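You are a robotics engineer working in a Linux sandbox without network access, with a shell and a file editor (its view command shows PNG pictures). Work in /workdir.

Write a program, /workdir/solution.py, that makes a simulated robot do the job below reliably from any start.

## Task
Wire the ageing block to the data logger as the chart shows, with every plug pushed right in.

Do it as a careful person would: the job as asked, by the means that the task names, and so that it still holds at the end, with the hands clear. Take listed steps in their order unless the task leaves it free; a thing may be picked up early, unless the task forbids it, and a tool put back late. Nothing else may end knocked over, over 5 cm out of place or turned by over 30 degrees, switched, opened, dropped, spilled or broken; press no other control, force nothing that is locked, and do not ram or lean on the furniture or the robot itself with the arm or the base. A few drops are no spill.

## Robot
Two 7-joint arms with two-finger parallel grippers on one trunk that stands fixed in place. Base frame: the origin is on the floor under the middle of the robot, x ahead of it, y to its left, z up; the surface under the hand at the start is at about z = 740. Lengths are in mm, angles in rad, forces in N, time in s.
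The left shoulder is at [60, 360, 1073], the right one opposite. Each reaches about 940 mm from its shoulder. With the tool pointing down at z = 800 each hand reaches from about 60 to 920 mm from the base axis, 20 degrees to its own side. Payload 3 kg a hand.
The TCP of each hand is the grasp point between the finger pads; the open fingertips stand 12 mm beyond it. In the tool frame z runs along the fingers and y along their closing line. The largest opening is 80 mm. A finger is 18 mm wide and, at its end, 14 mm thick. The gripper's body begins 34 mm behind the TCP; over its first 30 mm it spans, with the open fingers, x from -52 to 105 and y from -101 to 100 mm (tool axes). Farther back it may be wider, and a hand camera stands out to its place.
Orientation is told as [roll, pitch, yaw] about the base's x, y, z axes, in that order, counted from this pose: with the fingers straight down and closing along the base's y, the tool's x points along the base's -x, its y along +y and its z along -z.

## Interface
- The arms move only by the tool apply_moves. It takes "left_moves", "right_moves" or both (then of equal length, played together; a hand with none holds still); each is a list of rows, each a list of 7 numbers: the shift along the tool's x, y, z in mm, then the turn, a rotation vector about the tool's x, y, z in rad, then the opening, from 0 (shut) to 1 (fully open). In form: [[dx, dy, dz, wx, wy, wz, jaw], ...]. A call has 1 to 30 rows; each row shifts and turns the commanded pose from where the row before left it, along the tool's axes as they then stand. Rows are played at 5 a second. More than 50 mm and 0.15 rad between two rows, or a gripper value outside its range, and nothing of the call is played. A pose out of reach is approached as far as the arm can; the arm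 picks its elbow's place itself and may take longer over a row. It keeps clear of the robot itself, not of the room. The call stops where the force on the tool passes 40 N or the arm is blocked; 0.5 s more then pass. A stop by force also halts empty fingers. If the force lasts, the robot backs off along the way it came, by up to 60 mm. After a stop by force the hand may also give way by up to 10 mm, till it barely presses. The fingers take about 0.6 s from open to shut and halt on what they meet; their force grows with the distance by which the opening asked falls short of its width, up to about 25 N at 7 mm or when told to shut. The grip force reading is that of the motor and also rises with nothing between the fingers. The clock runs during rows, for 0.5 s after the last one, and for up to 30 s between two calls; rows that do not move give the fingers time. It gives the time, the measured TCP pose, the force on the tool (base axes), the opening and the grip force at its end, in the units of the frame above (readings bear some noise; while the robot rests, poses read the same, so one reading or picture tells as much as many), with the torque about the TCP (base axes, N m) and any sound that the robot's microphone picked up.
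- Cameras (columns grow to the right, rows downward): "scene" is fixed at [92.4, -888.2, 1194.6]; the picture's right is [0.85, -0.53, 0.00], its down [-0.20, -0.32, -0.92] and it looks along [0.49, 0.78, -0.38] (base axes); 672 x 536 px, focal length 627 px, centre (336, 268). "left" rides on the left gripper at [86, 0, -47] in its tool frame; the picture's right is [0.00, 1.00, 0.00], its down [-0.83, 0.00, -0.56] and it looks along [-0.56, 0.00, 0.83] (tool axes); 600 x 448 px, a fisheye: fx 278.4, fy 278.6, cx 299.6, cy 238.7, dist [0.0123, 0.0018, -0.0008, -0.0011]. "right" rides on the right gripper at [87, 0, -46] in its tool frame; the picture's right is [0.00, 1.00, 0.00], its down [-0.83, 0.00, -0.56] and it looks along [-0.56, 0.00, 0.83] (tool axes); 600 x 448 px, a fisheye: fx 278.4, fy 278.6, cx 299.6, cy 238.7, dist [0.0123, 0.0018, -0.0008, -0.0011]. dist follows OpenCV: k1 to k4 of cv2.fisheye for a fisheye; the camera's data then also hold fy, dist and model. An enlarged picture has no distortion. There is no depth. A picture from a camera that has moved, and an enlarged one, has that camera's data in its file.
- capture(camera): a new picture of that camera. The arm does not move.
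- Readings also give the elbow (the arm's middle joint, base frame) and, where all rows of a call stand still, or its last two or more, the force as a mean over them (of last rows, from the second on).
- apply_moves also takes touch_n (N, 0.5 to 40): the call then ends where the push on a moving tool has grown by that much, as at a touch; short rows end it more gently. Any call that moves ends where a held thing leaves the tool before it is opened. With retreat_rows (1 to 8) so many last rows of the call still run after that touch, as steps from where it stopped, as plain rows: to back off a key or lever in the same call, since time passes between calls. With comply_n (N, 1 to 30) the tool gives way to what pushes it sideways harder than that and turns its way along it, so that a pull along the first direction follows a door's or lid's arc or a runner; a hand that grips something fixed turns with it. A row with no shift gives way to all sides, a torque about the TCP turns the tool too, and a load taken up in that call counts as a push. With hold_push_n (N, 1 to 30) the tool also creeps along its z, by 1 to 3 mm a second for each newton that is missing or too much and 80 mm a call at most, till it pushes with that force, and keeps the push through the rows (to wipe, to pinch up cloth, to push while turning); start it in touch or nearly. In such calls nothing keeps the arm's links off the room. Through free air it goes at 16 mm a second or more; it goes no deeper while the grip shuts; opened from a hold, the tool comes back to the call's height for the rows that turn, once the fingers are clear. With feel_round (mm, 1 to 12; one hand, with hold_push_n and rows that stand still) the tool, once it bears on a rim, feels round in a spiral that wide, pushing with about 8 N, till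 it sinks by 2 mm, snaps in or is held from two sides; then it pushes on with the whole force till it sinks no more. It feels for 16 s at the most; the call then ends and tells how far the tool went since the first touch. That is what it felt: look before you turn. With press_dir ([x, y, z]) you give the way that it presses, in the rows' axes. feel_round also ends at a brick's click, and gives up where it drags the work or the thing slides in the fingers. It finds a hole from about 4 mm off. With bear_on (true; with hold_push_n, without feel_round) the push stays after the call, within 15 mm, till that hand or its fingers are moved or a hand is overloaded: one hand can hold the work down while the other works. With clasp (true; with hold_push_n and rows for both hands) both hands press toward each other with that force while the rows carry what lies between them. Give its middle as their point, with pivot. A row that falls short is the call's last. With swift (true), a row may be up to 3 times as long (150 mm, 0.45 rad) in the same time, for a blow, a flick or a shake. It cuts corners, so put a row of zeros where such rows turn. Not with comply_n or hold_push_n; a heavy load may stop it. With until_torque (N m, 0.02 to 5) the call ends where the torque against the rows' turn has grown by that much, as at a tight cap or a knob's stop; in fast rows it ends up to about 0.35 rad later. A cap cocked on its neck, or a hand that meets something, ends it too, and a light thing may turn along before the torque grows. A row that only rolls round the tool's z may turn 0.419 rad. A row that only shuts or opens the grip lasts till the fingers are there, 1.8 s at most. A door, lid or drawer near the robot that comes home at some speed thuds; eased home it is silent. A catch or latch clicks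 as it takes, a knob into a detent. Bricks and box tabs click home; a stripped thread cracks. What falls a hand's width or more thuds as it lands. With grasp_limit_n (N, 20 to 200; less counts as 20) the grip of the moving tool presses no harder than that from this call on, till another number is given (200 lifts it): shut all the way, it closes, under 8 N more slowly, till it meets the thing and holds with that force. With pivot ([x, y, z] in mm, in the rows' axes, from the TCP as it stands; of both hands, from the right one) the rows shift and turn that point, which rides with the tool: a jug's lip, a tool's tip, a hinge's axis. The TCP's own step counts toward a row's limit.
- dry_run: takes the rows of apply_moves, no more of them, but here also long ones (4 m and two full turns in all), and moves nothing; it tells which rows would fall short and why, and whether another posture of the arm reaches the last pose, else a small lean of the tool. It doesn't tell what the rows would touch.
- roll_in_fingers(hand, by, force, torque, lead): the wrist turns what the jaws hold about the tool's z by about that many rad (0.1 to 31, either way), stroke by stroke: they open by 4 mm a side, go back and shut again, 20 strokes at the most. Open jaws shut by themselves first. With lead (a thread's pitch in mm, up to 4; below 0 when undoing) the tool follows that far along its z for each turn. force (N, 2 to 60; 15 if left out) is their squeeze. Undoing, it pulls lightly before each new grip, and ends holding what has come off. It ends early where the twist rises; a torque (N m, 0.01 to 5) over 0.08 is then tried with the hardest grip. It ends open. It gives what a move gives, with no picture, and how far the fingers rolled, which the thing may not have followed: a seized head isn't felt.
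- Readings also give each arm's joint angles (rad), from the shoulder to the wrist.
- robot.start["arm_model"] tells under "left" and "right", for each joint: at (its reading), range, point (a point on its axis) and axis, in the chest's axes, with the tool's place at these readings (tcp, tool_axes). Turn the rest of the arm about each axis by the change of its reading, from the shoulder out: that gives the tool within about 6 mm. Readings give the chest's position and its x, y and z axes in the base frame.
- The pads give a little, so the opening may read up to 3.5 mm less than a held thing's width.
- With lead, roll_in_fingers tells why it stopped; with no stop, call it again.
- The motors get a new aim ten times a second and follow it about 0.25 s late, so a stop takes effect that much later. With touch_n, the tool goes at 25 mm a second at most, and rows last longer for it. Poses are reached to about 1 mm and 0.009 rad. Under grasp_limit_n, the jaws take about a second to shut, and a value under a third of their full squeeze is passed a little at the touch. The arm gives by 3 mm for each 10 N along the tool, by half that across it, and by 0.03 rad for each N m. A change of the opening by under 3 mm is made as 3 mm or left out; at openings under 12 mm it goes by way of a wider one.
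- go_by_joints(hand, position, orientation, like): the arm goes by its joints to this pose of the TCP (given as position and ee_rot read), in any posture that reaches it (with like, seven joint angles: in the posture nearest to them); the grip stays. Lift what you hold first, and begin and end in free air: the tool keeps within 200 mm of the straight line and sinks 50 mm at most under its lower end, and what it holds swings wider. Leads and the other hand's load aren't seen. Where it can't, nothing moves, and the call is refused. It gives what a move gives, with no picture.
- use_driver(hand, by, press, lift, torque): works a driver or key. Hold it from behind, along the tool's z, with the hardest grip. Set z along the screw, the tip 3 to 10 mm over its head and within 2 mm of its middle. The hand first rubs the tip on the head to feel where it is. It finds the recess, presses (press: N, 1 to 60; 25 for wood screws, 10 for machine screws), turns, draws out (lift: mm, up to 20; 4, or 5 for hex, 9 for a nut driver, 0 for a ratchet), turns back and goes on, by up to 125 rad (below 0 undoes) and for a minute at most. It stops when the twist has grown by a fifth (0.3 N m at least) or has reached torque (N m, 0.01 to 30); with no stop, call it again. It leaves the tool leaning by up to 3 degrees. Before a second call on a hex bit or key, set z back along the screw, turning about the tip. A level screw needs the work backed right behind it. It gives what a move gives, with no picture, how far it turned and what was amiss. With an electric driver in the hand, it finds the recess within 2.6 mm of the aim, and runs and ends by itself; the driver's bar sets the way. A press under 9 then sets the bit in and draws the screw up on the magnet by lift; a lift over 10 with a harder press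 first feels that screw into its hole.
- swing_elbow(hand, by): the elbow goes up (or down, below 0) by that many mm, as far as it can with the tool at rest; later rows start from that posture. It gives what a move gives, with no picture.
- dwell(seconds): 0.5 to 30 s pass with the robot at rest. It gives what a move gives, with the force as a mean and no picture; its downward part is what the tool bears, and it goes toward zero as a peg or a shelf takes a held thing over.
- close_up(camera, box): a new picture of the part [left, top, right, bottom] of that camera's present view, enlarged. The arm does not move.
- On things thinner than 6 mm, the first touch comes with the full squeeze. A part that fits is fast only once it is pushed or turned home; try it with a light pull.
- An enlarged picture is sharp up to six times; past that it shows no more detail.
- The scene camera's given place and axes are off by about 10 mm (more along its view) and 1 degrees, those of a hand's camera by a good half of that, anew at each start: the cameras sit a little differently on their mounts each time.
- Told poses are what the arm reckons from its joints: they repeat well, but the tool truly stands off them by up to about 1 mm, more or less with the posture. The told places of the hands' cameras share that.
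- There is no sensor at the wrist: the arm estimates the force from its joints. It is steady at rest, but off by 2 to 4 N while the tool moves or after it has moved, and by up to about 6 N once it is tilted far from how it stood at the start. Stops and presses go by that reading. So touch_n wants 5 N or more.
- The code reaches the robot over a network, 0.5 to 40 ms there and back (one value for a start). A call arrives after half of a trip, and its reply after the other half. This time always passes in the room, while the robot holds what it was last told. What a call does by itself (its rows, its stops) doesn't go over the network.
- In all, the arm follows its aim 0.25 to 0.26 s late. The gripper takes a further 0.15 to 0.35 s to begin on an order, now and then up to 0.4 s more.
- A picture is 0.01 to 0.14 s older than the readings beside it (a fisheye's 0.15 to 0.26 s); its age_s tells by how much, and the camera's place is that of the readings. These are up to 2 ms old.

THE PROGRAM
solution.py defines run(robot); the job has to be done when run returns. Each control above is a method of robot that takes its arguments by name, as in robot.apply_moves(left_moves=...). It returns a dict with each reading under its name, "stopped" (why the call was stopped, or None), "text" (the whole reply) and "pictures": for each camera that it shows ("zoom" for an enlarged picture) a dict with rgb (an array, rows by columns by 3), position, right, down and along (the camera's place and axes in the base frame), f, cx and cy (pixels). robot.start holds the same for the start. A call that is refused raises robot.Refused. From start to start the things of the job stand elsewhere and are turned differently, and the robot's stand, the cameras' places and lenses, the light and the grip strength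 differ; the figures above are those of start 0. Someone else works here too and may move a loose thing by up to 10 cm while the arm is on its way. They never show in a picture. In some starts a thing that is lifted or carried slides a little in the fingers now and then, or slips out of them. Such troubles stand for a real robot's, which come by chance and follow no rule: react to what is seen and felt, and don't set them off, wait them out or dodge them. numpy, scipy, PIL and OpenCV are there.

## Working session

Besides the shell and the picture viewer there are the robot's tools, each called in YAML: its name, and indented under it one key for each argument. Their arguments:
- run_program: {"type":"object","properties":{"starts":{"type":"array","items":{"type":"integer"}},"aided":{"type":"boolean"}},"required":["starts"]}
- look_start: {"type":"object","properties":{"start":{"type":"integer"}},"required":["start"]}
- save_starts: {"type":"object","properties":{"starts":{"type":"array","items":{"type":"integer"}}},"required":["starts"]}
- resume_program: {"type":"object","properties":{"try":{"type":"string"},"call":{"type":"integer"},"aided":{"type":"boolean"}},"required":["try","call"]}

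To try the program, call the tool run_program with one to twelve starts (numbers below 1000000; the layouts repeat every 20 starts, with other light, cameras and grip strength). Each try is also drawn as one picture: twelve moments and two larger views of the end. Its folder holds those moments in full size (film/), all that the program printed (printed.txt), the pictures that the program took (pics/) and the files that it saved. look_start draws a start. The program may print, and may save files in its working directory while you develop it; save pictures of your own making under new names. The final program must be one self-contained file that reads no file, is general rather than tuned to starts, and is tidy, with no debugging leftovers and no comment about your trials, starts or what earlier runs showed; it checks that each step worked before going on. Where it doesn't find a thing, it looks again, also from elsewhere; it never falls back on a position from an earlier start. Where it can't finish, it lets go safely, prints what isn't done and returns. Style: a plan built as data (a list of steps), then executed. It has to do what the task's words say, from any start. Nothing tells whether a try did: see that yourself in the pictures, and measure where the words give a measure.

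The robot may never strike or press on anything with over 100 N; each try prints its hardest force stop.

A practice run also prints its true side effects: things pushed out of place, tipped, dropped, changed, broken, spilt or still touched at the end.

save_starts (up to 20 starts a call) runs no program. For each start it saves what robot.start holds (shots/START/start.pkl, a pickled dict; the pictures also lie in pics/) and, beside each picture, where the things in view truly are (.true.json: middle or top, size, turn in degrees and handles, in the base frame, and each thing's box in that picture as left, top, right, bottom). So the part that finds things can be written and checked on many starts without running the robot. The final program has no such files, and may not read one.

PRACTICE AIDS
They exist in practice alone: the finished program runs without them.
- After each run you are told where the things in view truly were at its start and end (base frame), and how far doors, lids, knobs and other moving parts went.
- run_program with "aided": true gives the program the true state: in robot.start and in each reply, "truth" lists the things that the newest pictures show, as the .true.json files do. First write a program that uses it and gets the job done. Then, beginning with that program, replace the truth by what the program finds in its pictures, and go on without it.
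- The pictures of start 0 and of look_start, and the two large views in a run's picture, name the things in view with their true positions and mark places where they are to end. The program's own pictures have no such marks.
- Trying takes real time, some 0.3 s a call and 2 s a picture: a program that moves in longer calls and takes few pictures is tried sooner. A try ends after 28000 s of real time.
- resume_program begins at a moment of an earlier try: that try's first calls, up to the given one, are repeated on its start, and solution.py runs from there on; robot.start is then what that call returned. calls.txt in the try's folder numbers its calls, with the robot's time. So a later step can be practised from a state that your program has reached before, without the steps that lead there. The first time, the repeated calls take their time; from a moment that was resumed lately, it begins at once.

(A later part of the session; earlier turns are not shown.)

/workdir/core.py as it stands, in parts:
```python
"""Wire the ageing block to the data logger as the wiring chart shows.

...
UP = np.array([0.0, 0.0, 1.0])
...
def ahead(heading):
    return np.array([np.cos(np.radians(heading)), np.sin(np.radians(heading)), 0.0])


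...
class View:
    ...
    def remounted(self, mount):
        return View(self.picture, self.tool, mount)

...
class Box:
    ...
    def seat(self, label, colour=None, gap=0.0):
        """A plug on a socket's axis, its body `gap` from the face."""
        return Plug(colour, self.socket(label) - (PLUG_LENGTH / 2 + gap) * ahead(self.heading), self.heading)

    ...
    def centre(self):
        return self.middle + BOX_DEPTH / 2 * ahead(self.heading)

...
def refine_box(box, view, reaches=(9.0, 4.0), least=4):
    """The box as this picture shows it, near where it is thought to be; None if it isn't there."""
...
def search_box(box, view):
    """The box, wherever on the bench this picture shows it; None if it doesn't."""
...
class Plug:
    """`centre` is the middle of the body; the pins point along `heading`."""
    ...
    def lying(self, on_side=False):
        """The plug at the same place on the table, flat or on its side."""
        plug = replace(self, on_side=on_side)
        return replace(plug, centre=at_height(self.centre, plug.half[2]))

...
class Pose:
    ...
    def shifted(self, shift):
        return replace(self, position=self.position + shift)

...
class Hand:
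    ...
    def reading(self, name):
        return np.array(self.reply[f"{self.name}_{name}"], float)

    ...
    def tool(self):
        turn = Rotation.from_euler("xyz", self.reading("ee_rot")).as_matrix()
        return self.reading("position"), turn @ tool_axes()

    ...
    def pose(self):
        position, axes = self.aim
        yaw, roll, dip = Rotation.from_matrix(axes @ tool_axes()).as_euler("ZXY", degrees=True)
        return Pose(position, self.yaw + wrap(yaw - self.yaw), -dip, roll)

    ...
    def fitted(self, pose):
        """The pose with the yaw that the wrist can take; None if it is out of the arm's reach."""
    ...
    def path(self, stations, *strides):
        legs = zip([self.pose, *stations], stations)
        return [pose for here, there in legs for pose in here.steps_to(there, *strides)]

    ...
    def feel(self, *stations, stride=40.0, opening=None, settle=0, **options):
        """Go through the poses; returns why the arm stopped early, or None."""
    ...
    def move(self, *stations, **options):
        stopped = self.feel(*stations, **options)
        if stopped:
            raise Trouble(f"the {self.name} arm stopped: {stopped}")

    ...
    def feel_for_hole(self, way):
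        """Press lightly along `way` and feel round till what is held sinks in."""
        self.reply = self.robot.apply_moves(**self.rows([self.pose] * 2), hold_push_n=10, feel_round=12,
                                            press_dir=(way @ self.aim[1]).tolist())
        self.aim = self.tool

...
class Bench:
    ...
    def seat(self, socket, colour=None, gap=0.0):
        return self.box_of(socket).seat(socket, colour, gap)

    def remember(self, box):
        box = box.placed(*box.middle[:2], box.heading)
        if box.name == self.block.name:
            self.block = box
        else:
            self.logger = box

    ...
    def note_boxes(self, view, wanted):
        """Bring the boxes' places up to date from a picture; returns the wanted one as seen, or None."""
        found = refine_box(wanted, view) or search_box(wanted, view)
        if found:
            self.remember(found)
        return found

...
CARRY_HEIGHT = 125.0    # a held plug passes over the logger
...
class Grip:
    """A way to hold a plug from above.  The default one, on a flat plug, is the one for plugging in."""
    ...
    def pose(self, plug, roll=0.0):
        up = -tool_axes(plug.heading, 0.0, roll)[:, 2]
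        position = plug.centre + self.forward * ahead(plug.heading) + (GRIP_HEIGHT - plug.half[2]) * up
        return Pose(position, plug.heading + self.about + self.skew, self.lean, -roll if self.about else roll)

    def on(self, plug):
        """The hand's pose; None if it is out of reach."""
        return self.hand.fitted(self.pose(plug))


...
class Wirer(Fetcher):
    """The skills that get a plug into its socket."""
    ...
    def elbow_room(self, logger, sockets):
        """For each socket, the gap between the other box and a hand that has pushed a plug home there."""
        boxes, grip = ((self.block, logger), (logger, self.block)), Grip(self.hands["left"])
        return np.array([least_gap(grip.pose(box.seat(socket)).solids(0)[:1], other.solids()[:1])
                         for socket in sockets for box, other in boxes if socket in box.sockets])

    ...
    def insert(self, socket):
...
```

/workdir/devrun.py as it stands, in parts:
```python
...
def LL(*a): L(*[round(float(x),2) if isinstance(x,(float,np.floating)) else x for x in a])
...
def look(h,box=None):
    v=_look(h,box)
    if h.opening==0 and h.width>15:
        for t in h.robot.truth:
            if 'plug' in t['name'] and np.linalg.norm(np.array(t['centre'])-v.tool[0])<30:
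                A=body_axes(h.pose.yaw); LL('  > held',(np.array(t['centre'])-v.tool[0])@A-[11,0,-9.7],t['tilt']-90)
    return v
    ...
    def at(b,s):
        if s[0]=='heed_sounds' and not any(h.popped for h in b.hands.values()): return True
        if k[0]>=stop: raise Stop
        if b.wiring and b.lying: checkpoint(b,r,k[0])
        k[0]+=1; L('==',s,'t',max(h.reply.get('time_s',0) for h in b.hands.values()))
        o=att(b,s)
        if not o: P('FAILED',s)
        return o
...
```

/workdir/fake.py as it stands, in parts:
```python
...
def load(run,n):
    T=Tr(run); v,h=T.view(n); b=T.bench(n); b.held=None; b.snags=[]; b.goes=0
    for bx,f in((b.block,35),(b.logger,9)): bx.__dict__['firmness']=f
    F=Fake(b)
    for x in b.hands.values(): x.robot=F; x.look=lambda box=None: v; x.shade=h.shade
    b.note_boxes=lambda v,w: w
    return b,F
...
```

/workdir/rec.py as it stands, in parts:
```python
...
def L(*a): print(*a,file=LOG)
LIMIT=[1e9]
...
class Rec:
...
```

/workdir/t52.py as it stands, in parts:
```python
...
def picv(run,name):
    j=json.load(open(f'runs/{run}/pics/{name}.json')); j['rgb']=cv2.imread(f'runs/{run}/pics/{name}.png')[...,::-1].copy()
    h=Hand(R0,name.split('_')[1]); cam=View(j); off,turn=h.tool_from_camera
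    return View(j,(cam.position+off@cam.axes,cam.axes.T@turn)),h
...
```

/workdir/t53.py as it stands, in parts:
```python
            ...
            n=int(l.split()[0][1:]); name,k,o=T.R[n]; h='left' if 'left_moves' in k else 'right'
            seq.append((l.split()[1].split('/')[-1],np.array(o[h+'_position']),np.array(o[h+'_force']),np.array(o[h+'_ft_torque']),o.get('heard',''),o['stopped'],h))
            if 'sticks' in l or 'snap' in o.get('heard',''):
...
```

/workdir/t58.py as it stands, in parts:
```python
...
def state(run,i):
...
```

```bash
cd /workdir && cat devrun.py | head -40; cat t60.py | head -50; sed -n 794,958p core.py
```

```text
"""dev driver"""
import sys,time; sys.path.insert(0,'/workdir')
from rec import *
import core
from core import *
np.set_printoptions(precision=1,suppress=True)
def LL(*a): L(*[round(float(x),2) if isinstance(x,(float,np.floating)) else x for x in a])
core.L=LL
def P(*a): L('!!',*a)
core.print=P
def show(x):
    return x.name if isinstance(x,Hand) else (x.hand.name,x.about,x.lean) if isinstance(x,Grip) else (x.centre,round(float(x.heading)),'SIDE'*x.on_side) if isinstance(x,Plug) else (x.position,round(float(x.yaw)),x.lean) if isinstance(x,Pose) else x if isinstance(x,(str,float)) else ''
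def trace(name):
    f=getattr(Wirer,name)
    def g(s,*a,**k):
        LL('  >',name,*map(show,a))
        o=f(s,*a,**k)
        if name=='pick' and s.hands['left'].robot.truth and PEEK: a[0].hand.look()
        return o
    setattr(Wirer,name,g)
PEEK=True
for n in('pick','pull','put_down','nudge','level','hand_over','reel_in','offer','retake','recover','rake','tip'): trace(n)
_look=Hand.look
def look(h,box=None):
    v=_look(h,box)
    if h.opening==0 and h.width>15:
        for t in h.robot.truth:
            if 'plug' in t['name'] and np.linalg.norm(np.array(t['centre'])-v.tool[0])<30:
                A=body_axes(h.pose.yaw); LL('  > held',(np.array(t['centre'])-v.tool[0])@A-[11,0,-9.7],t['tilt']-90)
    return v
Hand.look=look
def dev(robot,resume=None,stop=999,prep=None,patience=1500,limit=3000):
    LIMIT[0]=limit
    core.PATIENCE=patience
    r=Rec(robot); t0=time.time(); L('T0',time.strftime('%H:%M:%S')); k=[0]; B=[]
    W=core.Wirer; att=core.attempt
    def mk(_):
        core.Wirer=W
        if resume: r.start=pickle.load(open('/workdir/shots/0/start.pkl','rb'))
        b=W(r)
from t58 import *
wiring=dict(red=('A','2'),yellow=('B','1'),green=('C','4'),blue=('D','5'),black=('E','3'))
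col={s:c for c,ss in wiring.items() for s in ss}
def prep(run,lay,boxpics,plugged):
    b=state(run,lay)
    for p,box in boxpics:
        v,h=picv(run,p); v=v.remounted(b.hands[h.name].mount); x=b.note_boxes(v,getattr(b,box)); print(box,x and (x.centre,x.heading))
    b.plugged={s:col[s] for s in plugged}; b.wiring=wiring
    return b
def dump(b,n,lying):
    pickle.dump(dict(block=b.block,logger=b.logger,logger_start=b.logger_start,chart=b.chart,plugged=b.plugged,wiring=wiring,lying=lying,cams={n:(h.mount,h.shade) for n,h in b.hands.items()}),open(f'/workdir/hook_{n}.pkl','wb'))
def litter(b,run,p,colour):
    v,h=picv(run,p); H=b.hands[h.name]; v=v.remounted(H.mount); pos,A=v.tool
    fingers=[Solid(pos+A@[0,s*54,-14],A,np.array([11,15,26])) for s in(-1,1)]
    t=TableMap(v,H.shade,b.obstacles()+fingers,380); ps=t.plugs(colour)
    for pl in ps: print(p,pl.centre,round(pl.heading),pl.on_side,[round(b.in_the_way(t,g,pl),1) for g in carrying_grips(H)[:4]])
    return ps
run='058_start239'; b=prep(run,19,[('473_right','logger'),('444_left','block')],'CE234')
ps=litter(b,run,'476_right','red'); 
P=lambda c,x,y:[Plug(c,np.array([x,y,746.5]),0.)]
dump(b,239,{'red':ps,'blue':P('blue',597,219),'yellow':P('yellow',481,310)})
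litter(b,run,'176_left','black')
run='058_start228'; b=prep(run,8,[('684_right','logger'),('681_left','block')],'ABCDE1245')
for p in('687_right','725_right','757_right','781_right'): ps=litter(b,run,p,'black')
dump(b,228,{'black':litter(b,run,'687_right','black')})
run='058_start227'; b=prep(run,7,[('291_left','logger')],'BCD14')
litter(b,run,'101_left','yellow')
dump(b,227,{'blue':P('blue',560,280),'red':P('red',726,-249),'black':P('black',828,-361)})
v,_=picv(run,'317_right'); h=b.hands['right']; v=v.remounted(h.mount); h.aim=v.tool; h.reply=dict(right_force=[0,0,0]); print(h.pose, hooked_finger(v,h.shade,80))
h.manages=lambda s:(print([(x.position,x.angles) for x in s]),True)[1]; h.feel=lambda *a,**k:None
import time; t=time.time(); b.tip(h,60*hooked_finger(v,h.shade,80)); print(time.time()-t)
class Hand:
    """One arm with its gripper and camera."""

    def __init__(self, robot, name):
        self.robot, self.name = robot, name
        self.side = 1.0 if name == "left" else -1.0
        self.shoulder = np.array([60.0, 360.0 * self.side, 1073.0])
        self.mount = np.zeros(7)
        self.shade = None       # the table's colour to this camera
        self.opening = FULL_OPENING
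        self.dipped = False     # it has been down among the cords since its fingers were last seen to be free
        self.popped = False     # a plug was heard to come out while it moved
        self.reply = robot.start
        self.aim = self.tool
        self.yaw = 0.0
        camera, (position, axes) = View(robot.start["pictures"][name]), self.tool
        self.tool_from_camera = camera.axes @ (position - camera.position), camera.axes @ axes

    def reading(self, name):
        return np.array(self.reply[f"{self.name}_{name}"], float)

    @property
    def tool(self):
        turn = Rotation.from_euler("xyz", self.reading("ee_rot")).as_matrix()
        return self.reading("position"), turn @ tool_axes()

    @property
    def width(self):
        return float(self.reading("gripper_width"))

    @property
    def pose(self):
        position, axes = self.aim
        yaw, roll, dip = Rotation.from_matrix(axes @ tool_axes()).as_euler("ZXY", degrees=True)
        return Pose(position, self.yaw + wrap(yaw - self.yaw), -dip, roll)

    @property
    def home(self):
        return Pose(at_height((370, 470 * self.side), 280))

    def fitted(self, pose):
        """The pose with the yaw that the wrist can take; None if it is out of the arm's reach."""
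        along = pose.axes[:, 2]
        way = pose.position - WRIST_BACK * along - self.shoulder
        span = np.hypot(way @ along, np.linalg.norm(np.cross(way, along)) - 88)
        middle = bearing(way) - WRIST_MIDDLE * self.side
        turn = wrap(pose.yaw - middle)
        return replace(pose, yaw=middle + turn) if 215 < span < ARM_SPAN and abs(turn) < WRIST_TURN else None

    def solids(self, pose, opening):
        """The room that the gripper and the forearm take up at a pose."""
        wrist = pose.position - WRIST_BACK * pose.axes[:, 2]
        return pose.solids(opening) + [Solid.spanning(wrist, body_axes(bearing(self.shoulder - wrist), 10),
                                                      (0, -75, -60), (350, 75, 70))]

    def rows(self, poses):
        (position, axes), rows = self.aim, []
        for pose in poses:
            turn = Rotation.from_matrix(axes.T @ pose.axes).as_rotvec()
            rows.append([*map(float, [*axes.T @ (pose.position - position), *turn]), self.opening / FULL_OPENING])
            position, axes = pose.position, pose.axes
        return {f"{self.name}_moves": rows}

    def path(self, stations, *strides):
        legs = zip([self.pose, *stations], stations)
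        return [pose for here, there in legs for pose in here.steps_to(there, *strides)]

    def manages(self, stations):
        """Whether the arm could go through the poses from where it is."""
        return "every row is in reach" in self.robot.dry_run(**self.rows(self.path(stations, 1000, 80)))["text"]

    def feel(self, *stations, stride=40.0, opening=None, settle=0, **options):
        """Go through the poses; returns why the arm stopped early, or None."""
        if opening is not None:
            self.opening = float(opening)
        poses = self.path(stations, stride) + [stations[-1]] * settle
        for first in range(0, len(poses), 30):
            batch = poses[first:first + 30]
            self.reply = self.robot.apply_moves(**self.rows(batch), **options)
            self.dipped |= any(pose.position[2] < TABLE + CORD_HEIGHT for pose in batch)
            self.popped |= self.heard("pop")
            position, axes = self.tool
            self.yaw = min(batch[::-1], key=lambda pose: np.linalg.norm(pose.position - position)
                           + 100 * np.linalg.norm(pose.axes - axes)).yaw
            lag, twist = batch[-1].position - position, Rotation.from_matrix(axes.T @ batch[-1].axes).as_rotvec()
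            if self.reply["stopped"] or np.linalg.norm(lag) > 15 or np.linalg.norm(twist) > 0.1:
                self.aim = position, axes
                return self.reply["stopped"] or FELL_SHORT
            self.aim = position + lag / 2, axes @ Rotation.from_rotvec(twist / 2).as_matrix()
        return None

    def move(self, *stations, **options):
        stopped = self.feel(*stations, **options)
        if stopped:
            raise Trouble(f"the {self.name} arm stopped: {stopped}")

    def change_posture(self, joints, pose):
        """Go by the joints to a pose, in the posture nearest to `joints`."""
        turn = Rotation.from_matrix(pose.axes @ tool_axes()).as_euler("xyz")
        try:
            self.reply = self.robot.go_by_joints(hand=self.name, position=pose.position.tolist(),
                                                 orientation=turn.tolist(), like=list(joints))
            self.aim, self.yaw = self.tool, pose.yaw
        except self.robot.Refused as refusal:
            print(f"the {self.name} arm keeps its posture: {refusal}")

    def unwind(self):
        """At home: take up the usual posture again."""
        if np.abs(self.reading("joint angles") - HOME_JOINTS).max() > 1.0:
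            self.change_posture(HOME_JOINTS, self.home)

    def unlock(self):
        """Bend the elbow again if it has gone straight; rows cannot do that."""
        joints, inward = self.reading("joint angles"), ahead(bearing(self.shoulder - self.tool[0]))
        if joints[3] < 0.55:
            self.change_posture([*joints[:3].tolist(), 1.0, *joints[4:].tolist()],
                                replace(self.pose, position=self.tool[0] + 35 * inward + 15 * UP))

    def feel_for_hole(self, way):
        """Press lightly along `way` and feel round till what is held sinks in."""
        self.reply = self.robot.apply_moves(**self.rows([self.pose] * 2), hold_push_n=10, feel_round=12,
                                            press_dir=(way @ self.aim[1]).tolist())
        self.aim = self.tool

    def bear_down(self, force):
        """Press on what the fingers touch, and keep pressing while the other hand works."""
        self.reply = self.robot.apply_moves(**self.rows([self.pose] * 8), hold_push_n=force, bear_on=True,
                                            press_dir=(-UP @ self.aim[1]).tolist())
        position, axes = self.tool
        self.aim = position - BEARING_DEPTH * UP, axes

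    def eased(self, way):
        """The commanded pose at which the hand no longer pushes or pulls along `way`."""
        return self.pose.shifted(GIVE * (self.reading("force") @ way) * way)

    def heard(self, sound):
        return sound in self.reply.get("heard", "")

    def set_opening(self, opening):
        self.move(self.pose, opening=opening, settle=4)

    def fingers(self):
        position, axes = self.tool
        return [Solid(position + axes @ [0, side * (self.width / 2 + 14), -14], axes, np.array([11, 15, 26]))
                for side in (-1, 1)]

    def look(self, box=None):
        """A picture from the hand's camera, or an enlarged one of the part `box` of it."""
        if box is None:
            picture = self.robot.capture(camera=self.name)["pictures"][self.name]
        else:
            picture = self.robot.close_up(camera=self.name, box=box)["pictures"]["zoom"]
        camera = View(picture)
        offset, turn = self.tool_from_camera
        return View(picture, (camera.position + offset @ camera.axes, camera.axes.T @ turn), self.mount)


# ---------------------------------------------------------------- the bench

SAFE_HEIGHT = 165.0     # the fingers pass over both boxes
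CHECK_HEIGHT = 120.0    # a cord that they have caught shows, but is not yet pulled tight

# (x, y on the hand's own side, lean) from which a camera may see its dark pads against the light table.
PAD_PLACES = [(480, 310, -35), (440, 380, -35), (520, 260, -42), (460, 480, -25), (540, 420, -35), (420, 240, -40)]
```

```bash
cd /workdir && cat > x4.py <<'EOF'
from devrun import *
def setup(robot,n=331):
    r=Rec(robot); r.start=pickle.load(open('/workdir/shots/0/start.pkl','rb')); LIMIT[0]=500
    b=Wirer(r); S=pickle.load(open(f'/workdir/hook_{n}.pkl','rb'))
    for k in S:
        if k!='cams': setattr(b,k,S[k])
    o=r.dwell(seconds=0.5)
    for m,h in b.hands.items():
        h.reply=o; h.aim=h.tool; h.mount,h.shade=S['cams'][m]; h.yaw=h.fitted(h.pose).yaw if h.fitted(h.pose) else 0
    h=b.hands['right']; h.opening=0.0
    b.held=(Grip(h),Plug('yellow',b.forecourt,0.).lying())
    return r,b,h
def tell(r,h,tag):
    LL(tag,h.tool[0],h.pose.angles,'F',h.reading('force'),'T',(h.reading('ft_torque')*100).round(),'elbow',h.reading('elbow'),'q',h.reading('joint angles').tolist())
def truth(r,h):
    h.look()
    for t in r.truth:
        if 'yellow' in t['name'] or t['name'] in('data logger','ageing block'): L('   ',{k:v for k,v in t.items() if k not in('box','size','handles')})
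def go(robot):
    r,b,h=setup(robot)
    try:
        grip=b.held[0]; socket='1'
        b.note_boxes(h.look(),b.logger); truth(r,h)
        LL('logger',b.logger.centre,b.logger.heading,'block',b.block.centre,b.block.heading,'room',b.elbow_room(b.logger,'1'))
        home,way=grip.on(b.seat(socket)),ahead(b.logger.heading)
        gate=replace(home,lean=home.lean+1).shifted(-38*way)
        LL('home',home.position,home.angles)
        h.move(gate.at(CARRY_HEIGHT),gate.shifted(15*UP),gate,stride=10,settle=2); tell(r,h,'gate')
        h.move(gate.shifted(16*way),stride=10,settle=2); tell(r,h,'gate16'); truth(r,h)
        h.feel_for_hole(way); tell(r,h,'felt'); L(h.reply['text'][-600:]); truth(r,h)
        LL('gap',(grip.pose(b.seat(socket)).position-h.tool[0])@way)
        r.capture(camera='scene')
        for t in r.truth:
            if 'yellow' in t['name'] or t['name'] in('data logger','ageing block'): L('   ',{k:v for k,v in t.items() if k not in('size','handles')})
        r.close_up(camera='scene',box=[220,150,420,310])
        s=h.pose; h.feel(s.shifted(10.5*way),stride=20,settle=1); tell(r,h,'pushed'); L(h.reply.get('heard')); truth(r,h)
    except Halt: pass
    print('end')
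EOF
cat > solution.py <<'EOF'
import sys; sys.path.insert(0,'/workdir')
from x4 import go
def run(robot): go(robot)
EOF
python -c "import x4" && echo ok; rm -f log.txt
```

```text
ok
```

resume_program:
  try: "061_start331"
  call: 332
  aided: true

```text
start 331: the program ran to its end; ended at 625 s after 12 calls; force stops 0; side effects: tc yellow b is still touched; ageing is still touched; picture: runs/062_start331/film.png
truly, at the start (base frame, mm): red lead middle [533.0, -304.0, 742.0]; red plug middle [664.0, -251.0, 746.0], turned -78.0 degrees; red plug middle [674.0, -300.0, 746.0], turned -78.0 degrees; yellow lead middle [763.0, 317.0, 743.0]; yellow plug middle [906.0, 301.0, 746.0], turned -102.0 degrees; yellow plug middle [886.0, 254.0, 746.0], turned -104.0 degrees; green lead middle [625.0, -10.0, 742.0]; green plug middle [670.0, -144.0, 746.0], turned -172.0 degrees; green plug middle [620.0, -151.0, 746.0], turned -172.0 degrees; blue lead middle [626.0, 270.0, 742.0]; blue plug middle [761.0, 314.0, 746.0], turned -84.0 degrees; blue plug middle [766.0, 264.0, 746.0], turned -83.0 degrees; black lead middle [731.0, -522.0, 742.0]; black plug middle [832.0, -424.0, 746.0], turned -56.0 degrees; black plug middle [860.0, -466.0, 746.0], turned -56.0 degrees; ageing block middle [770.0, 96.0, 800.0], turned -92.0 degrees
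truly, at the end (base frame, mm): red lead middle [630.0, -38.0, 781.0]; red plug middle [760.0, -157.0, 785.0], turned -89.0 degrees; red plug middle [675.0, 142.0, 785.0], turned -74.0 degrees; yellow lead middle [621.0, -33.0, 774.0]; yellow plug middle [685.0, 105.0, 785.0], turned 103.0 degrees; yellow plug middle [753.0, -119.0, 784.0], turned 96.0 degrees; green lead middle [643.0, -103.0, 762.0]; green plug middle [766.0, -237.0, 785.0], turned -87.0 degrees; green plug middle [694.0, 66.0, 785.0], turned -77.0 degrees; blue lead middle [625.0, 266.0, 742.0]; blue plug middle [761.0, 314.0, 746.0], turned -83.0 degrees; blue plug middle [766.0, 240.0, 746.0], turned -87.0 degrees; black lead middle [731.0, -522.0, 742.0]; black plug middle [832.0, -424.0, 746.0], turned -56.0 degrees; black plug middle [860.0, -466.0, 746.0], turned -56.0 degrees; data logger middle [836.0, -193.0, 790.0], turned -86.0 degrees
end
```

```bash
cd /workdir; cp good061.py solution.py; cat runs/062_start331/log.txt | cut -c1-420; ls runs/062_start331/pics
```

```text
#1  dwell 
#2  capture right
  > held [ 4.6 -0.2 -1.3] 1
#3  capture right
  > held [ 4.6 -0.2 -1.3] 1
    {'name': 'yellow lead', 'centre': [596.0, -33.0, 808.0], 'corners': [[676.0, -126.0, 876.0], [659.0, 99.0, 785.0], [625.0, 70.0, 796.0], [532.0, -57.0, 766.0]], 'top_z': 878.0}
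    {'name': 'yellow plug', 'centre': [685.0, 105.0, 785.0], 'yaw': 103.0, 'tilt': 90, 'foot_top_z': [778.0, 792.0]}
    {'name': 'yellow plug', 'centre': [702.0, -124.0, 877.0], 'yaw': 95.0, 'tilt': 91, 'foot_top_z': [870.0, 884.0]}
    {'name': 'data logger', 'centre': [835.0, -193.0, 790.0], 'yaw': -86.0, 'tilt': 0, 'foot_top_z': [740.0, 840.0]}
logger [ 837.5 -193.2  785. ] 4.6 block [771.9  96.  785. ] -1.36 room [8.5]
home [ 747.4 -120.2  794.7] [ 4.6 20.   0. ]
#4  r 14 [709.9, -122.9, 794.5] [0, -21, 5] F [-1.8, -1.1, -1.4] w 21.2  
gate [ 709.9 -122.9  794.5] [ 4.6 21.1  0.1] F [-1.8 -1.1 -1.4] T [ 30. -39.   5.] elbow [ 337.  -322.9 1242. ] q [0.056, 0.778, 0.269, 1.808, -0.878, 0.305, 0.944]
#5  r 4 [725.9, -122.0, 794.3] [0, -21, 5] F [-1.3, -1.3, -1.2] w 21.2  
gate16 [ 725.9 -122.   794.3] [ 4.7 21.   0.1] F [-1.3 -1.3 -1.2] T [5. 7. 3.] elbow [ 342.9 -324.  1231.9] q [0.044, 0.815, 0.288, 1.745, -0.848, 0.337, 0.895]
#6  capture right
  > held [ 4.5  0.7 -1.5] 2
    {'name': 'yellow lead', 'centre': [615.0, -31.0, 774.0], 'corners': [[717.0, -122.0, 783.0], [659.0, 99.0, 785.0], [546.0, -46.0, 758.0], [550.0, -62.0, 745.0]], 'top_z': 794.0}
    {'name': 'yellow plug', 'centre': [685.0, 105.0, 785.0], 'yaw': 103.0, 'tilt': 90, 'foot_top_z': [778.0, 792.0]}
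    {'name': 'yellow plug', 'centre': [743.0, -120.0, 784.0], 'yaw': 95.0, 'tilt': 92, 'foot_top_z': [777.0, 792.0]}
    {'name': 'data logger', 'centre': [835.0, -193.0, 790.0], 'yaw': -86.0, 'tilt': 0, 'foot_top_z': [740.0, 840.0]}
#7 feel_for_hole r 2 [733.5, -121.3, 794.9] [-1, -20, 5] F [-1.9, -1.9, -2.2] w 21.2 stopped in row 2 (right hand): it sank and bears again, or is held from two sides; the commanded pose is now the measured one 
felt [ 733.5 -121.3  794.9] [ 4.9 20.4 -0.5] F [-1.9 -1.9 -2.2] T [ 6. -1. -3.] elbow [ 345.9 -324.1 1226.8] q [0.04, 0.834, 0.302, 1.709, -0.827, 0.372, 0.86]
[-1.9, -1.9, -2.2]
right_mean force: [-5.7, -1.98, -1.22]
right_ft_torque: [0.06, -0.01, -0.03]
right_gripper_width: 21.2
right_grip_force: 28.0
right_joint angles: [0.04, 0.834, 0.302, 1.709, -0.827, 0.372, 0.86]
right_elbow: [345.9, -324.1, 1226.8]
right joints allow a turn about the tool's z of: [2.443, -4.712]
the right tool went since the first touch: [5.5, 0.3, 0.4]
chest position: [-0.1, 0.1, 1073.0]
chest axes: [[1.0, 0.0, 0.0], [0.0, 1.0, 0.0], [0.0, 0.0, 1.0]]
stopped in row 2 (right hand): it sank and bears again, or is held from two sides; the commanded pose is now the measured one
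#8  capture right
  > held [ 4.8 -0.2 -1.8] 1
    {'name': 'yellow lead', 'centre': [619.0, -32.0, 774.0], 'corners': [[725.0, -122.0, 784.0], [659.0, 99.0, 785.0], [552.0, -51.0, 759.0], [556.0, -66.0, 745.0]], 'top_z': 794.0}
    {'name': 'yellow plug', 'centre': [685.0, 105.0, 785.0], 'yaw': 103.0, 'tilt': 90, 'foot_top_z': [778.0, 792.0]}
    {'name': 'yellow plug', 'centre': [751.0, -120.0, 784.0], 'yaw': 95.0, 'tilt': 91, 'foot_top_z': [777.0, 792.0]}
    {'name': 'data logger', 'centre': [835.0, -193.0, 790.0], 'yaw': -86.0, 'tilt': 0, 'foot_top_z': [740.0, 840.0]}
gap 13.92
#9  capture scene
    {'name': 'yellow lead', 'centre': [619.0, -32.0, 774.0], 'corners': [[725.0, -122.0, 784.0], [659.0, 99.0, 785.0], [552.0, -51.0, 759.0], [556.0, -66.0, 745.0]], 'top_z': 794.0}
    {'name': 'yellow plug', 'centre': [685.0, 105.0, 785.0], 'yaw': 103.0, 'tilt': 90, 'foot_top_z': [778.0, 792.0]}
    {'name': 'yellow plug', 'centre': [751.0, -120.0, 784.0], 'yaw': 95.0, 'tilt': 91, 'foot_top_z': [777.0, 792.0]}
    {'name': 'data logger', 'centre': [835.0, -193.0, 790.0], 'yaw': -86.0, 'tilt': 0, 'foot_top_z': [740.0, 840.0]}
#10  close_up scene
#11  r 2 [736.0, -121.0, 794.6] [0, -21, 7] F [-26.2, -7.8, 3.5] w 21.2  
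pushed [ 736.  -121.   794.6] [ 5.8 20.6 -0.4] F [-26.2  -7.8   3.5] T [ 19. -54.  75.] elbow [ 348.  -326.1 1224. ] q [0.03, 0.845, 0.311, 1.698, -0.829, 0.363, 0.826]
None
#12  capture right
  > held [ 4.   0.4 -1.8] 2
    {'name': 'yellow lead', 'centre': [621.0, -33.0, 774.0], 'corners': [[728.0, -122.0, 784.0], [659.0, 99.0, 785.0], [554.0, -52.0, 759.0], [558.0, -67.0, 745.0]], 'top_z': 794.0}
    {'name': 'yellow plug', 'centre': [685.0, 105.0, 785.0], 'yaw': 103.0, 'tilt': 90, 'foot_top_z': [778.0, 792.0]}
    {'name': 'yellow plug', 'centre': [753.0, -119.0, 784.0], 'yaw': 96.0, 'tilt': 92, 'foot_top_z': [777.0, 792.0]}
    {'name': 'data logger', 'centre': [836.0, -193.0, 790.0], 'yaw': -86.0, 'tilt': 0, 'foot_top_z': [740.0, 840.0]}
378_right.json
378_right.png
380_right.json
380_right.png
381_right.json
381_right.png
384_right.json
384_right.png
386_right.json
386_right.png
387_scene.json
387_scene.png
388_zoom.json
388_zoom.png
390_right.json
390_right.png
```

```bash
cd /workdir && cat t58.py | head -40; sed -n 988,996p core.py; sed -n 1073,1088p core.py;  sed -n 1139,1149p core.py; sed -n 299,354p core.py; ls runs/061_start331/pics/*.png | xargs -n1 basename | tr '\n' ' '
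```

```text
from t52 import *
from t34 import bench
def state(run,i):
    b=bench(i)
    views={}
    for n,h in b.hands.items():
        m,h.shade,pv=calibrated(run,n)
        fs=[os.path.basename(f)[:-4] for f in sorted(glob.glob(f'runs/{run}/pics/0[0-3]?_{n}.png'))[1:] if int(os.path.basename(f)[:3])<34][-4:]
        V=[picv(run,f)[0] for f in fs]; pads=pad_corners(pv,80.1); h.mount=m
        boxes=[search_box(replace(x,face=None),V[0].remounted(m)) for x in b.boxes]
        for reach in(12.,4.):
            V=[v.remounted(h.mount) for v in V]
            h.mount,boxes,err=fit_mount(pv,pads,[(v,[sightings(x,v,reach) for x in boxes]) for v in V],boxes)
        for x,v in zip(boxes,V[-2:]):
            v=v.remounted(h.mount); x=refine_box(x,v,least=5); x.learn_face(v); b.remember(x)
    b.logger_start=b.logger
    return b
if __name__=='__main__':
    run='054_start211'; b=state(run,11); print(b.logger.centre,b.logger.heading)
    for f in sorted(glob.glob(f'runs/{run}/pics/*t.png')):
        name=os.path.basename(f)[:-4]
        if not 40<int(name[:3])<795: continue
        v,h=picv(run,name); v=v.remounted(b.hands[h.name].mount); p,A=v.tool
        if not(120<p[2]-740<160 and abs((p-b.logger.middle)[1])<130 and A[0,2]>.25): continue
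        x=refine_box(b.logger,v) or search_box(b.logger,v)
        if x: b.remember(x); print(name,p,x.centre[:2],'%.1f'%x.heading,'%.0f'%b.strayed(x),len(sightings(x,v,3)),b.elbow_room(x,'12'))
    def remember(self, box):
        box = box.placed(*box.middle[:2], box.heading)
        if box.name == self.block.name:
            self.block = box
        else:
            self.logger = box

    # ------------------------------------------------------------ getting about

    def facing(self, box):
        """A pose from which the camera sees a box's whole face, clear of the fingers."""
        return Pose(at_height(box.middle - 115 * ahead(box.heading), 150), box.heading, 28)

    # ------------------------------------------------------------ the survey

    def find_boxes(self, hand, boxes):
        for x, y, height in ((420, 0, 210), (380, 80, 250), (380, -120, 250), (500, 0, 270), (500, -200, 220)):
            view = self.look_from(hand, Pose(at_height((x, y), height), 0, 32))
            found = [search_box(box, view) for box in boxes]
            if None not in found:
                for box in found:
                    self.remember(box)
                return view
        raise Trouble(f"the {' or the '.join(box.name for box in boxes)} was not found")

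    def note_boxes(self, view, wanted):
        """Bring the boxes' places up to date from a picture; returns the wanted one as seen, or None."""
        found = refine_box(wanted, view) or search_box(wanted, view)
        if found:
            self.remember(found)
        return found

    def relocate(self, hand, box):
        if not self.note_boxes(self.look_from(hand, self.facing(box)), box):
            self.find_boxes(hand, [box])

def sightings(box, view, reach):
    """(socket, rise, pixel) for each plate and label that the picture shows clearly."""
    found = []
    for label, rise, pattern in box.marks():
        point = box.socket(label) + rise * UP
        if view.shows(point):
            score, seen = spot(view, point, -leftward(box.heading), -UP, pattern, FACE_SCALE, reach)
            if score > 0.8:
                found.append((label, rise, view.project(seen)))
    return found


def mark_misses(box, view, seen):
    points = np.array([box.socket(label) + rise * UP for label, rise, _ in seen])
    return view.miss(points, np.array([pixel for *_, pixel in seen]))


def refine_box(box, view, reaches=(9.0, 4.0), least=4):
    """The box as this picture shows it, near where it is thought to be; None if it isn't there."""
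    for reach in reaches:
        seen = sightings(box, view, reach)
        if len(seen) < least:
            return None
        guess = np.array([*box.middle[:2], box.heading, TABLE + SOCKET_HEIGHT])

        def misses(values):
            return np.r_[mark_misses(box.placed(*values), view, seen).ravel(),
                         (values - guess) * [0.02, 0.02, 0.12, 0.1]]

        box = box.placed(*least_squares(misses, guess, loss="soft_l1", f_scale=0.3).x)
    agree = np.linalg.norm(mark_misses(box, view, seen), axis=1) < 0.8
    labels = sum(agrees and rise > 0 for agrees, (_, rise, _) in zip(agree, seen))  # plates all look alike
    return box if agree.sum() >= max(least, 0.7 * len(seen)) and (box.face is None or labels >= 3) else None


def search_box(box, view):
    """The box, wherever on the bench this picture shows it; None if it doesn't."""
    pattern, rise = (np.tile(socket_pattern(box.shades), 5), 0.0) if box.face is None else (box.face, FACE_RISE)
    pattern = shrunk(pattern, SWEEP_SCALE / FACE_SCALE)
    point, heading = at_height((660, 0), SOCKET_HEIGHT + rise), 0.0
    for depths, turns, breadth in ((range(-240, 241, 12), range(-36, 37, 6), 350),
                                   (range(-16, 17, 4), range(-6, 7, 2), 15)):
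        planes = [(point + [depth, 0, 0], heading + turn, -UP) for depth, turn in product(depths, turns)]
        _, point, heading = sweep(view, pattern, SWEEP_SCALE, planes, (breadth, 12))
        if point is None:
            return None
    return refine_box(box.placed(*point[:2], heading, point[2] - rise), view, least=5 if box.face is None else 4)


# ---------------------------------------------------------------- the hand cameras

# An open finger as the camera sees it: (outward from the pad's face, along the finger).
PAD_OUTLINE = [(0, 9), (10, 9), (10, -4), (1, -12), (-4, -9), (-4, 3)]
NECK_OUTLINE = [(10, 9), (12, 9), (12, -5), (22, -21), (17, -21), (14, -17), (5, -17), (1, -12.5), (10, -4.5)]


000_left.png 000_right.png 000_scene.png 005_left.png 008_left.png 011_left.png 013_left.png 015_left.png 021_right.png 024_right.png 027_right.png 029_right.png 031_right.png 034_zoom.png 040_left.png 045_right.png 049_right.png 054_left.png 062_left.png 072_left.png 077_right.png 080_right.png 084_right.png 098_right.png 101_right.png 104_right.png 111_right.png 120_right.png 122_right.png 130_right.png 133_right.png 136_right.png 143_right.png 153_right.png 155_right.png 158_right.png 165_right.png 179_right.png 181_right.png 185_left.png 192_left.png 202_left.png 204_left.png 209_right.png 213_left.png 226_left.png 228_left.png 233_right.png 250_left.png 259_left.png 264_right.png 266_right.png 272_right.png 278_left.png 281_left.png 296_left.png 298_left.png 302_right.png 307_left.png 320_left.png 322_left.png 327_right.png 332_left.png 344_left.png 348_right.png 351_right.png 357_right.png 377_right.png 386_right.png 406_right.png 421_right.png 423_right.png 425_right.png 432_right.png 435_right.png 438_right.png 444_right.png 463_right.png 471_right.png 490_right.png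 504_right.png 506_right.png 508_right.png 514_right.png 516_right.png 523_right.png 526_right.png 529_right.png 535_right.png 555_right.png 563_right.png 575_right.png 577_right.png 582_left.png 586_right.png 590_left.png 603_left.png 605_left.png 608_left.png 614_left.png 623_left.png 625_left.png 629_right.png 635_left.png 648_left.png 650_left.png 654_right.png 660_right.png 670_right.png 672_right.png 675_right.png 681_right.png 690_right.png 692_right.png 695_right.png 702_right.png 711_right.png 713_right.png 719_right.png 722_left.png 725_right.png 727_right.png 733_right.png 736_right.png 742_right.png 745_right.png 748_right.png 751_right.png 765_right.png 767_right.png 770_right.png 773_right.png 787_left.png 791_right.png 794_right.png 807_left.png 811_right.png 814_right.png 827_left.png 832_right.png 835_right.png 848_left.png 852_right.png 855_right.png 868_left.png 872_right.png 875_right.png 886_left.png 891_right.png 894_right.png 897_right.png 900_right.png 911_right.png 915_left.png 919_right.png 925_right.png 934_right.png 936_right.png 942_right.png 944_right.png 950_right.png 953_left.png 955_left.png 958_right.png 
```

View /workdir/runs/062_start331/pics/387_scene.png

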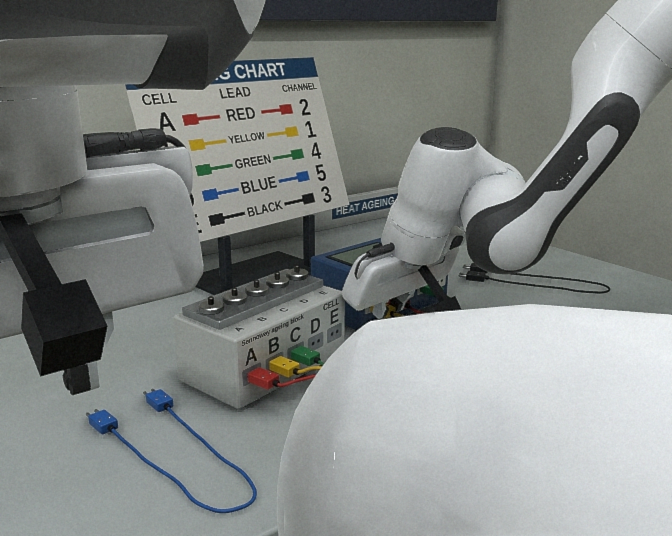

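```bash
cd /workdir && cat > t64.py <<'EOF'
from t58 import *
import sys
run=sys.argv[1]; b=state(run,int(sys.argv[2])); lo,hi=int(sys.argv[3]),int(sys.argv[4])
print(run,b.logger.centre,b.logger.heading,b.block.centre,b.block.heading)
for f in sorted(glob.glob(f'runs/{run}/pics/*t.png')):
    name=os.path.basename(f)[:-4]
    if not lo<int(name.split('_')[0])<hi: continue
    v,h=picv(run,name); v=v.remounted(b.hands[h.name].mount); p,A=v.tool
    k=refine_box(b.block,v); how='refine'
    if not k and p[2]-740<170 and A[0,2]>.2: k=search_box(b.block,v); how='search'
    if k: b.remember(k)
    print(name,p.round(),how,k and (k.centre[:2].round(1),round(float(k.heading),1)))
EOF
time python t64.py 061_start331 11 35 445
```

```text
061_start331 [ 829.5 -141.9  785. ] -1.5863713427210175 [771.9  96.  785. ] -1.3571392656825765
040_left [722. 347. 974.] refine (array([770.4,  93.1]), -1.5)
045_right [ 724. -391.  973.] refine None
049_right [ 685. -138.  973.] refine (array([770.7,  94.8]), -1.7)
054_left [ 619. -140.  841.] refine None
062_left [627.  99. 887.] refine (array([770.7,  95. ]), -1.7)
072_left [679.  97. 860.] refine (array([771.5,  94.8]), -1.6)
077_right [ 685. -140.  972.] refine (array([771.6,  94.8]), -1.6)
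080_right [624. -21. 973.] refine (array([770.5,  95.7]), -1.7)
084_right [636. -72. 842.] refine None
098_right [ 608. -142.  861.] refine None
101_right [ 606. -141.  973.] refine (array([770.1,  95.1]), -1.6)
104_right [ 597. -130.  842.] search None
111_right [ 684. -178.  887.] search None
120_right [ 737. -179.  860.] search None
122_right [ 655. -136.  891.] refine (array([771.4,  95.4]), -1.4)
130_right [ 655. -138.  891.] refine (array([771.8,  96.4]), -1.3)
133_right [ 685. -301.  973.] refine None
136_right [ 656. -253.  841.] refine (array([772.5,  99.2]), -1.2)
143_right [ 688. -136.  887.] refine (array([771.9,  95.7]), -1.4)
153_right [ 740. -133.  861.] search None
155_right [ 685. -301.  973.] refine None
158_right [627. -38. 973.] refine (array([771.7,  95.2]), -1.7)
165_right [ 671. -297.  841.] search None
179_right [ 534. -298.  860.] refine (array([771. ,  97.2]), -1.3)
181_right [ 554. -298.  974.] refine (array([771.3,  94.5]), -1.6)
185_left [ 545. -302.  840.] refine None
192_left [630. 178. 886.] refine (array([771.3,  94.7]), -1.6)
202_left [680. 178. 860.] refine (array([772.2,  94.6]), -1.6)
204_left [ 786.  301. 1008.] refine None
209_right [625. -37. 971.] refine (array([770.9,  95.5]), -1.7)
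213_left [891. 304. 841.] search None
226_left [546. 161. 860.] refine (array([770.9,  94.9]), -1.7)
228_left [570. 161. 974.] refine (array([769.6,  94.9]), -1.7)
233_right [559. 130. 840.] refine None
250_left [629. 138. 887.] refine (array([770.7,  94.9]), -1.5)
259_left [682. 138. 860.] refine (array([771.9,  94.8]), -1.5)
264_right [ 372. -469. 1019.] refine (array([769.6,  97.9]), -1.5)
266_right [ 658. -177.  890.] refine (array([772.7,  96.4]), -1.3)
272_right [ 660. -177.  891.] refine (array([772. ,  96.8]), -1.3)
278_left [766. 275. 991.] refine None
281_left [675. 259. 973.] refine (array([769.2,  95. ]), -1.6)
296_left [476. 231. 860.] refine (array([770. ,  94.9]), -1.8)
298_left [620. 250. 974.] refine (array([769.5,  95. ]), -1.6)
302_right [626. -50. 974.] refine (array([771.2,  95.8]), -1.7)
307_left [604. 247. 841.] refine (array([771. ,  94.5]), -1.7)
320_left [541.  69. 860.] refine (array([769.8,  94.8]), -1.7)
322_left [553.  68. 974.] refine (array([768.9,  94.9]), -1.7)
327_right [627. -51. 973.] refine (array([770.7,  95.1]), -1.7)
332_left [566.  67. 841.] refine (array([769.1,  95.5]), -0.6)
344_left [534. -71. 860.] refine (array([769.5,  95.2]), -1.5)
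348_right [556. -72. 972.] refine None
351_right [600. -36. 842.] refine (array([773.3,  93.5]), -1.5)
357_right [ 684. -118.  884.] search (array([767. ,  82.3]), 12.4)
377_right [ 686. -125.  888.] refine (array([767. ,  81.3]), 12.6)
386_right [ 688. -125.  887.] refine (array([768.5,  82.1]), 13.5)
406_right [ 692. -120.  887.] refine (array([768.6,  82. ]), 13.5)
421_right [601. -36. 860.] refine (array([769.2,  80.1]), 13.6)
423_right [ 665. -202.  891.] refine (array([768.7,  82.4]), 13.6)
425_right [ 665. -201.  891.] refine (array([768.2,  82.6]), 13.6)
432_right [ 665. -201.  891.] refine (array([768.3,  82.4]), 13.6)
435_right [618. -40. 973.] refine (array([767.7,  81.4]), 13.3)
438_right [607. -40. 842.] refine (array([769.1,  80. ]), 13.6)
444_right [ 693. -125.  888.] refine (array([768.4,  82.3]), 13.5)
real	0m18.004s
user	0m18.019s
sys	0m0.108s
```

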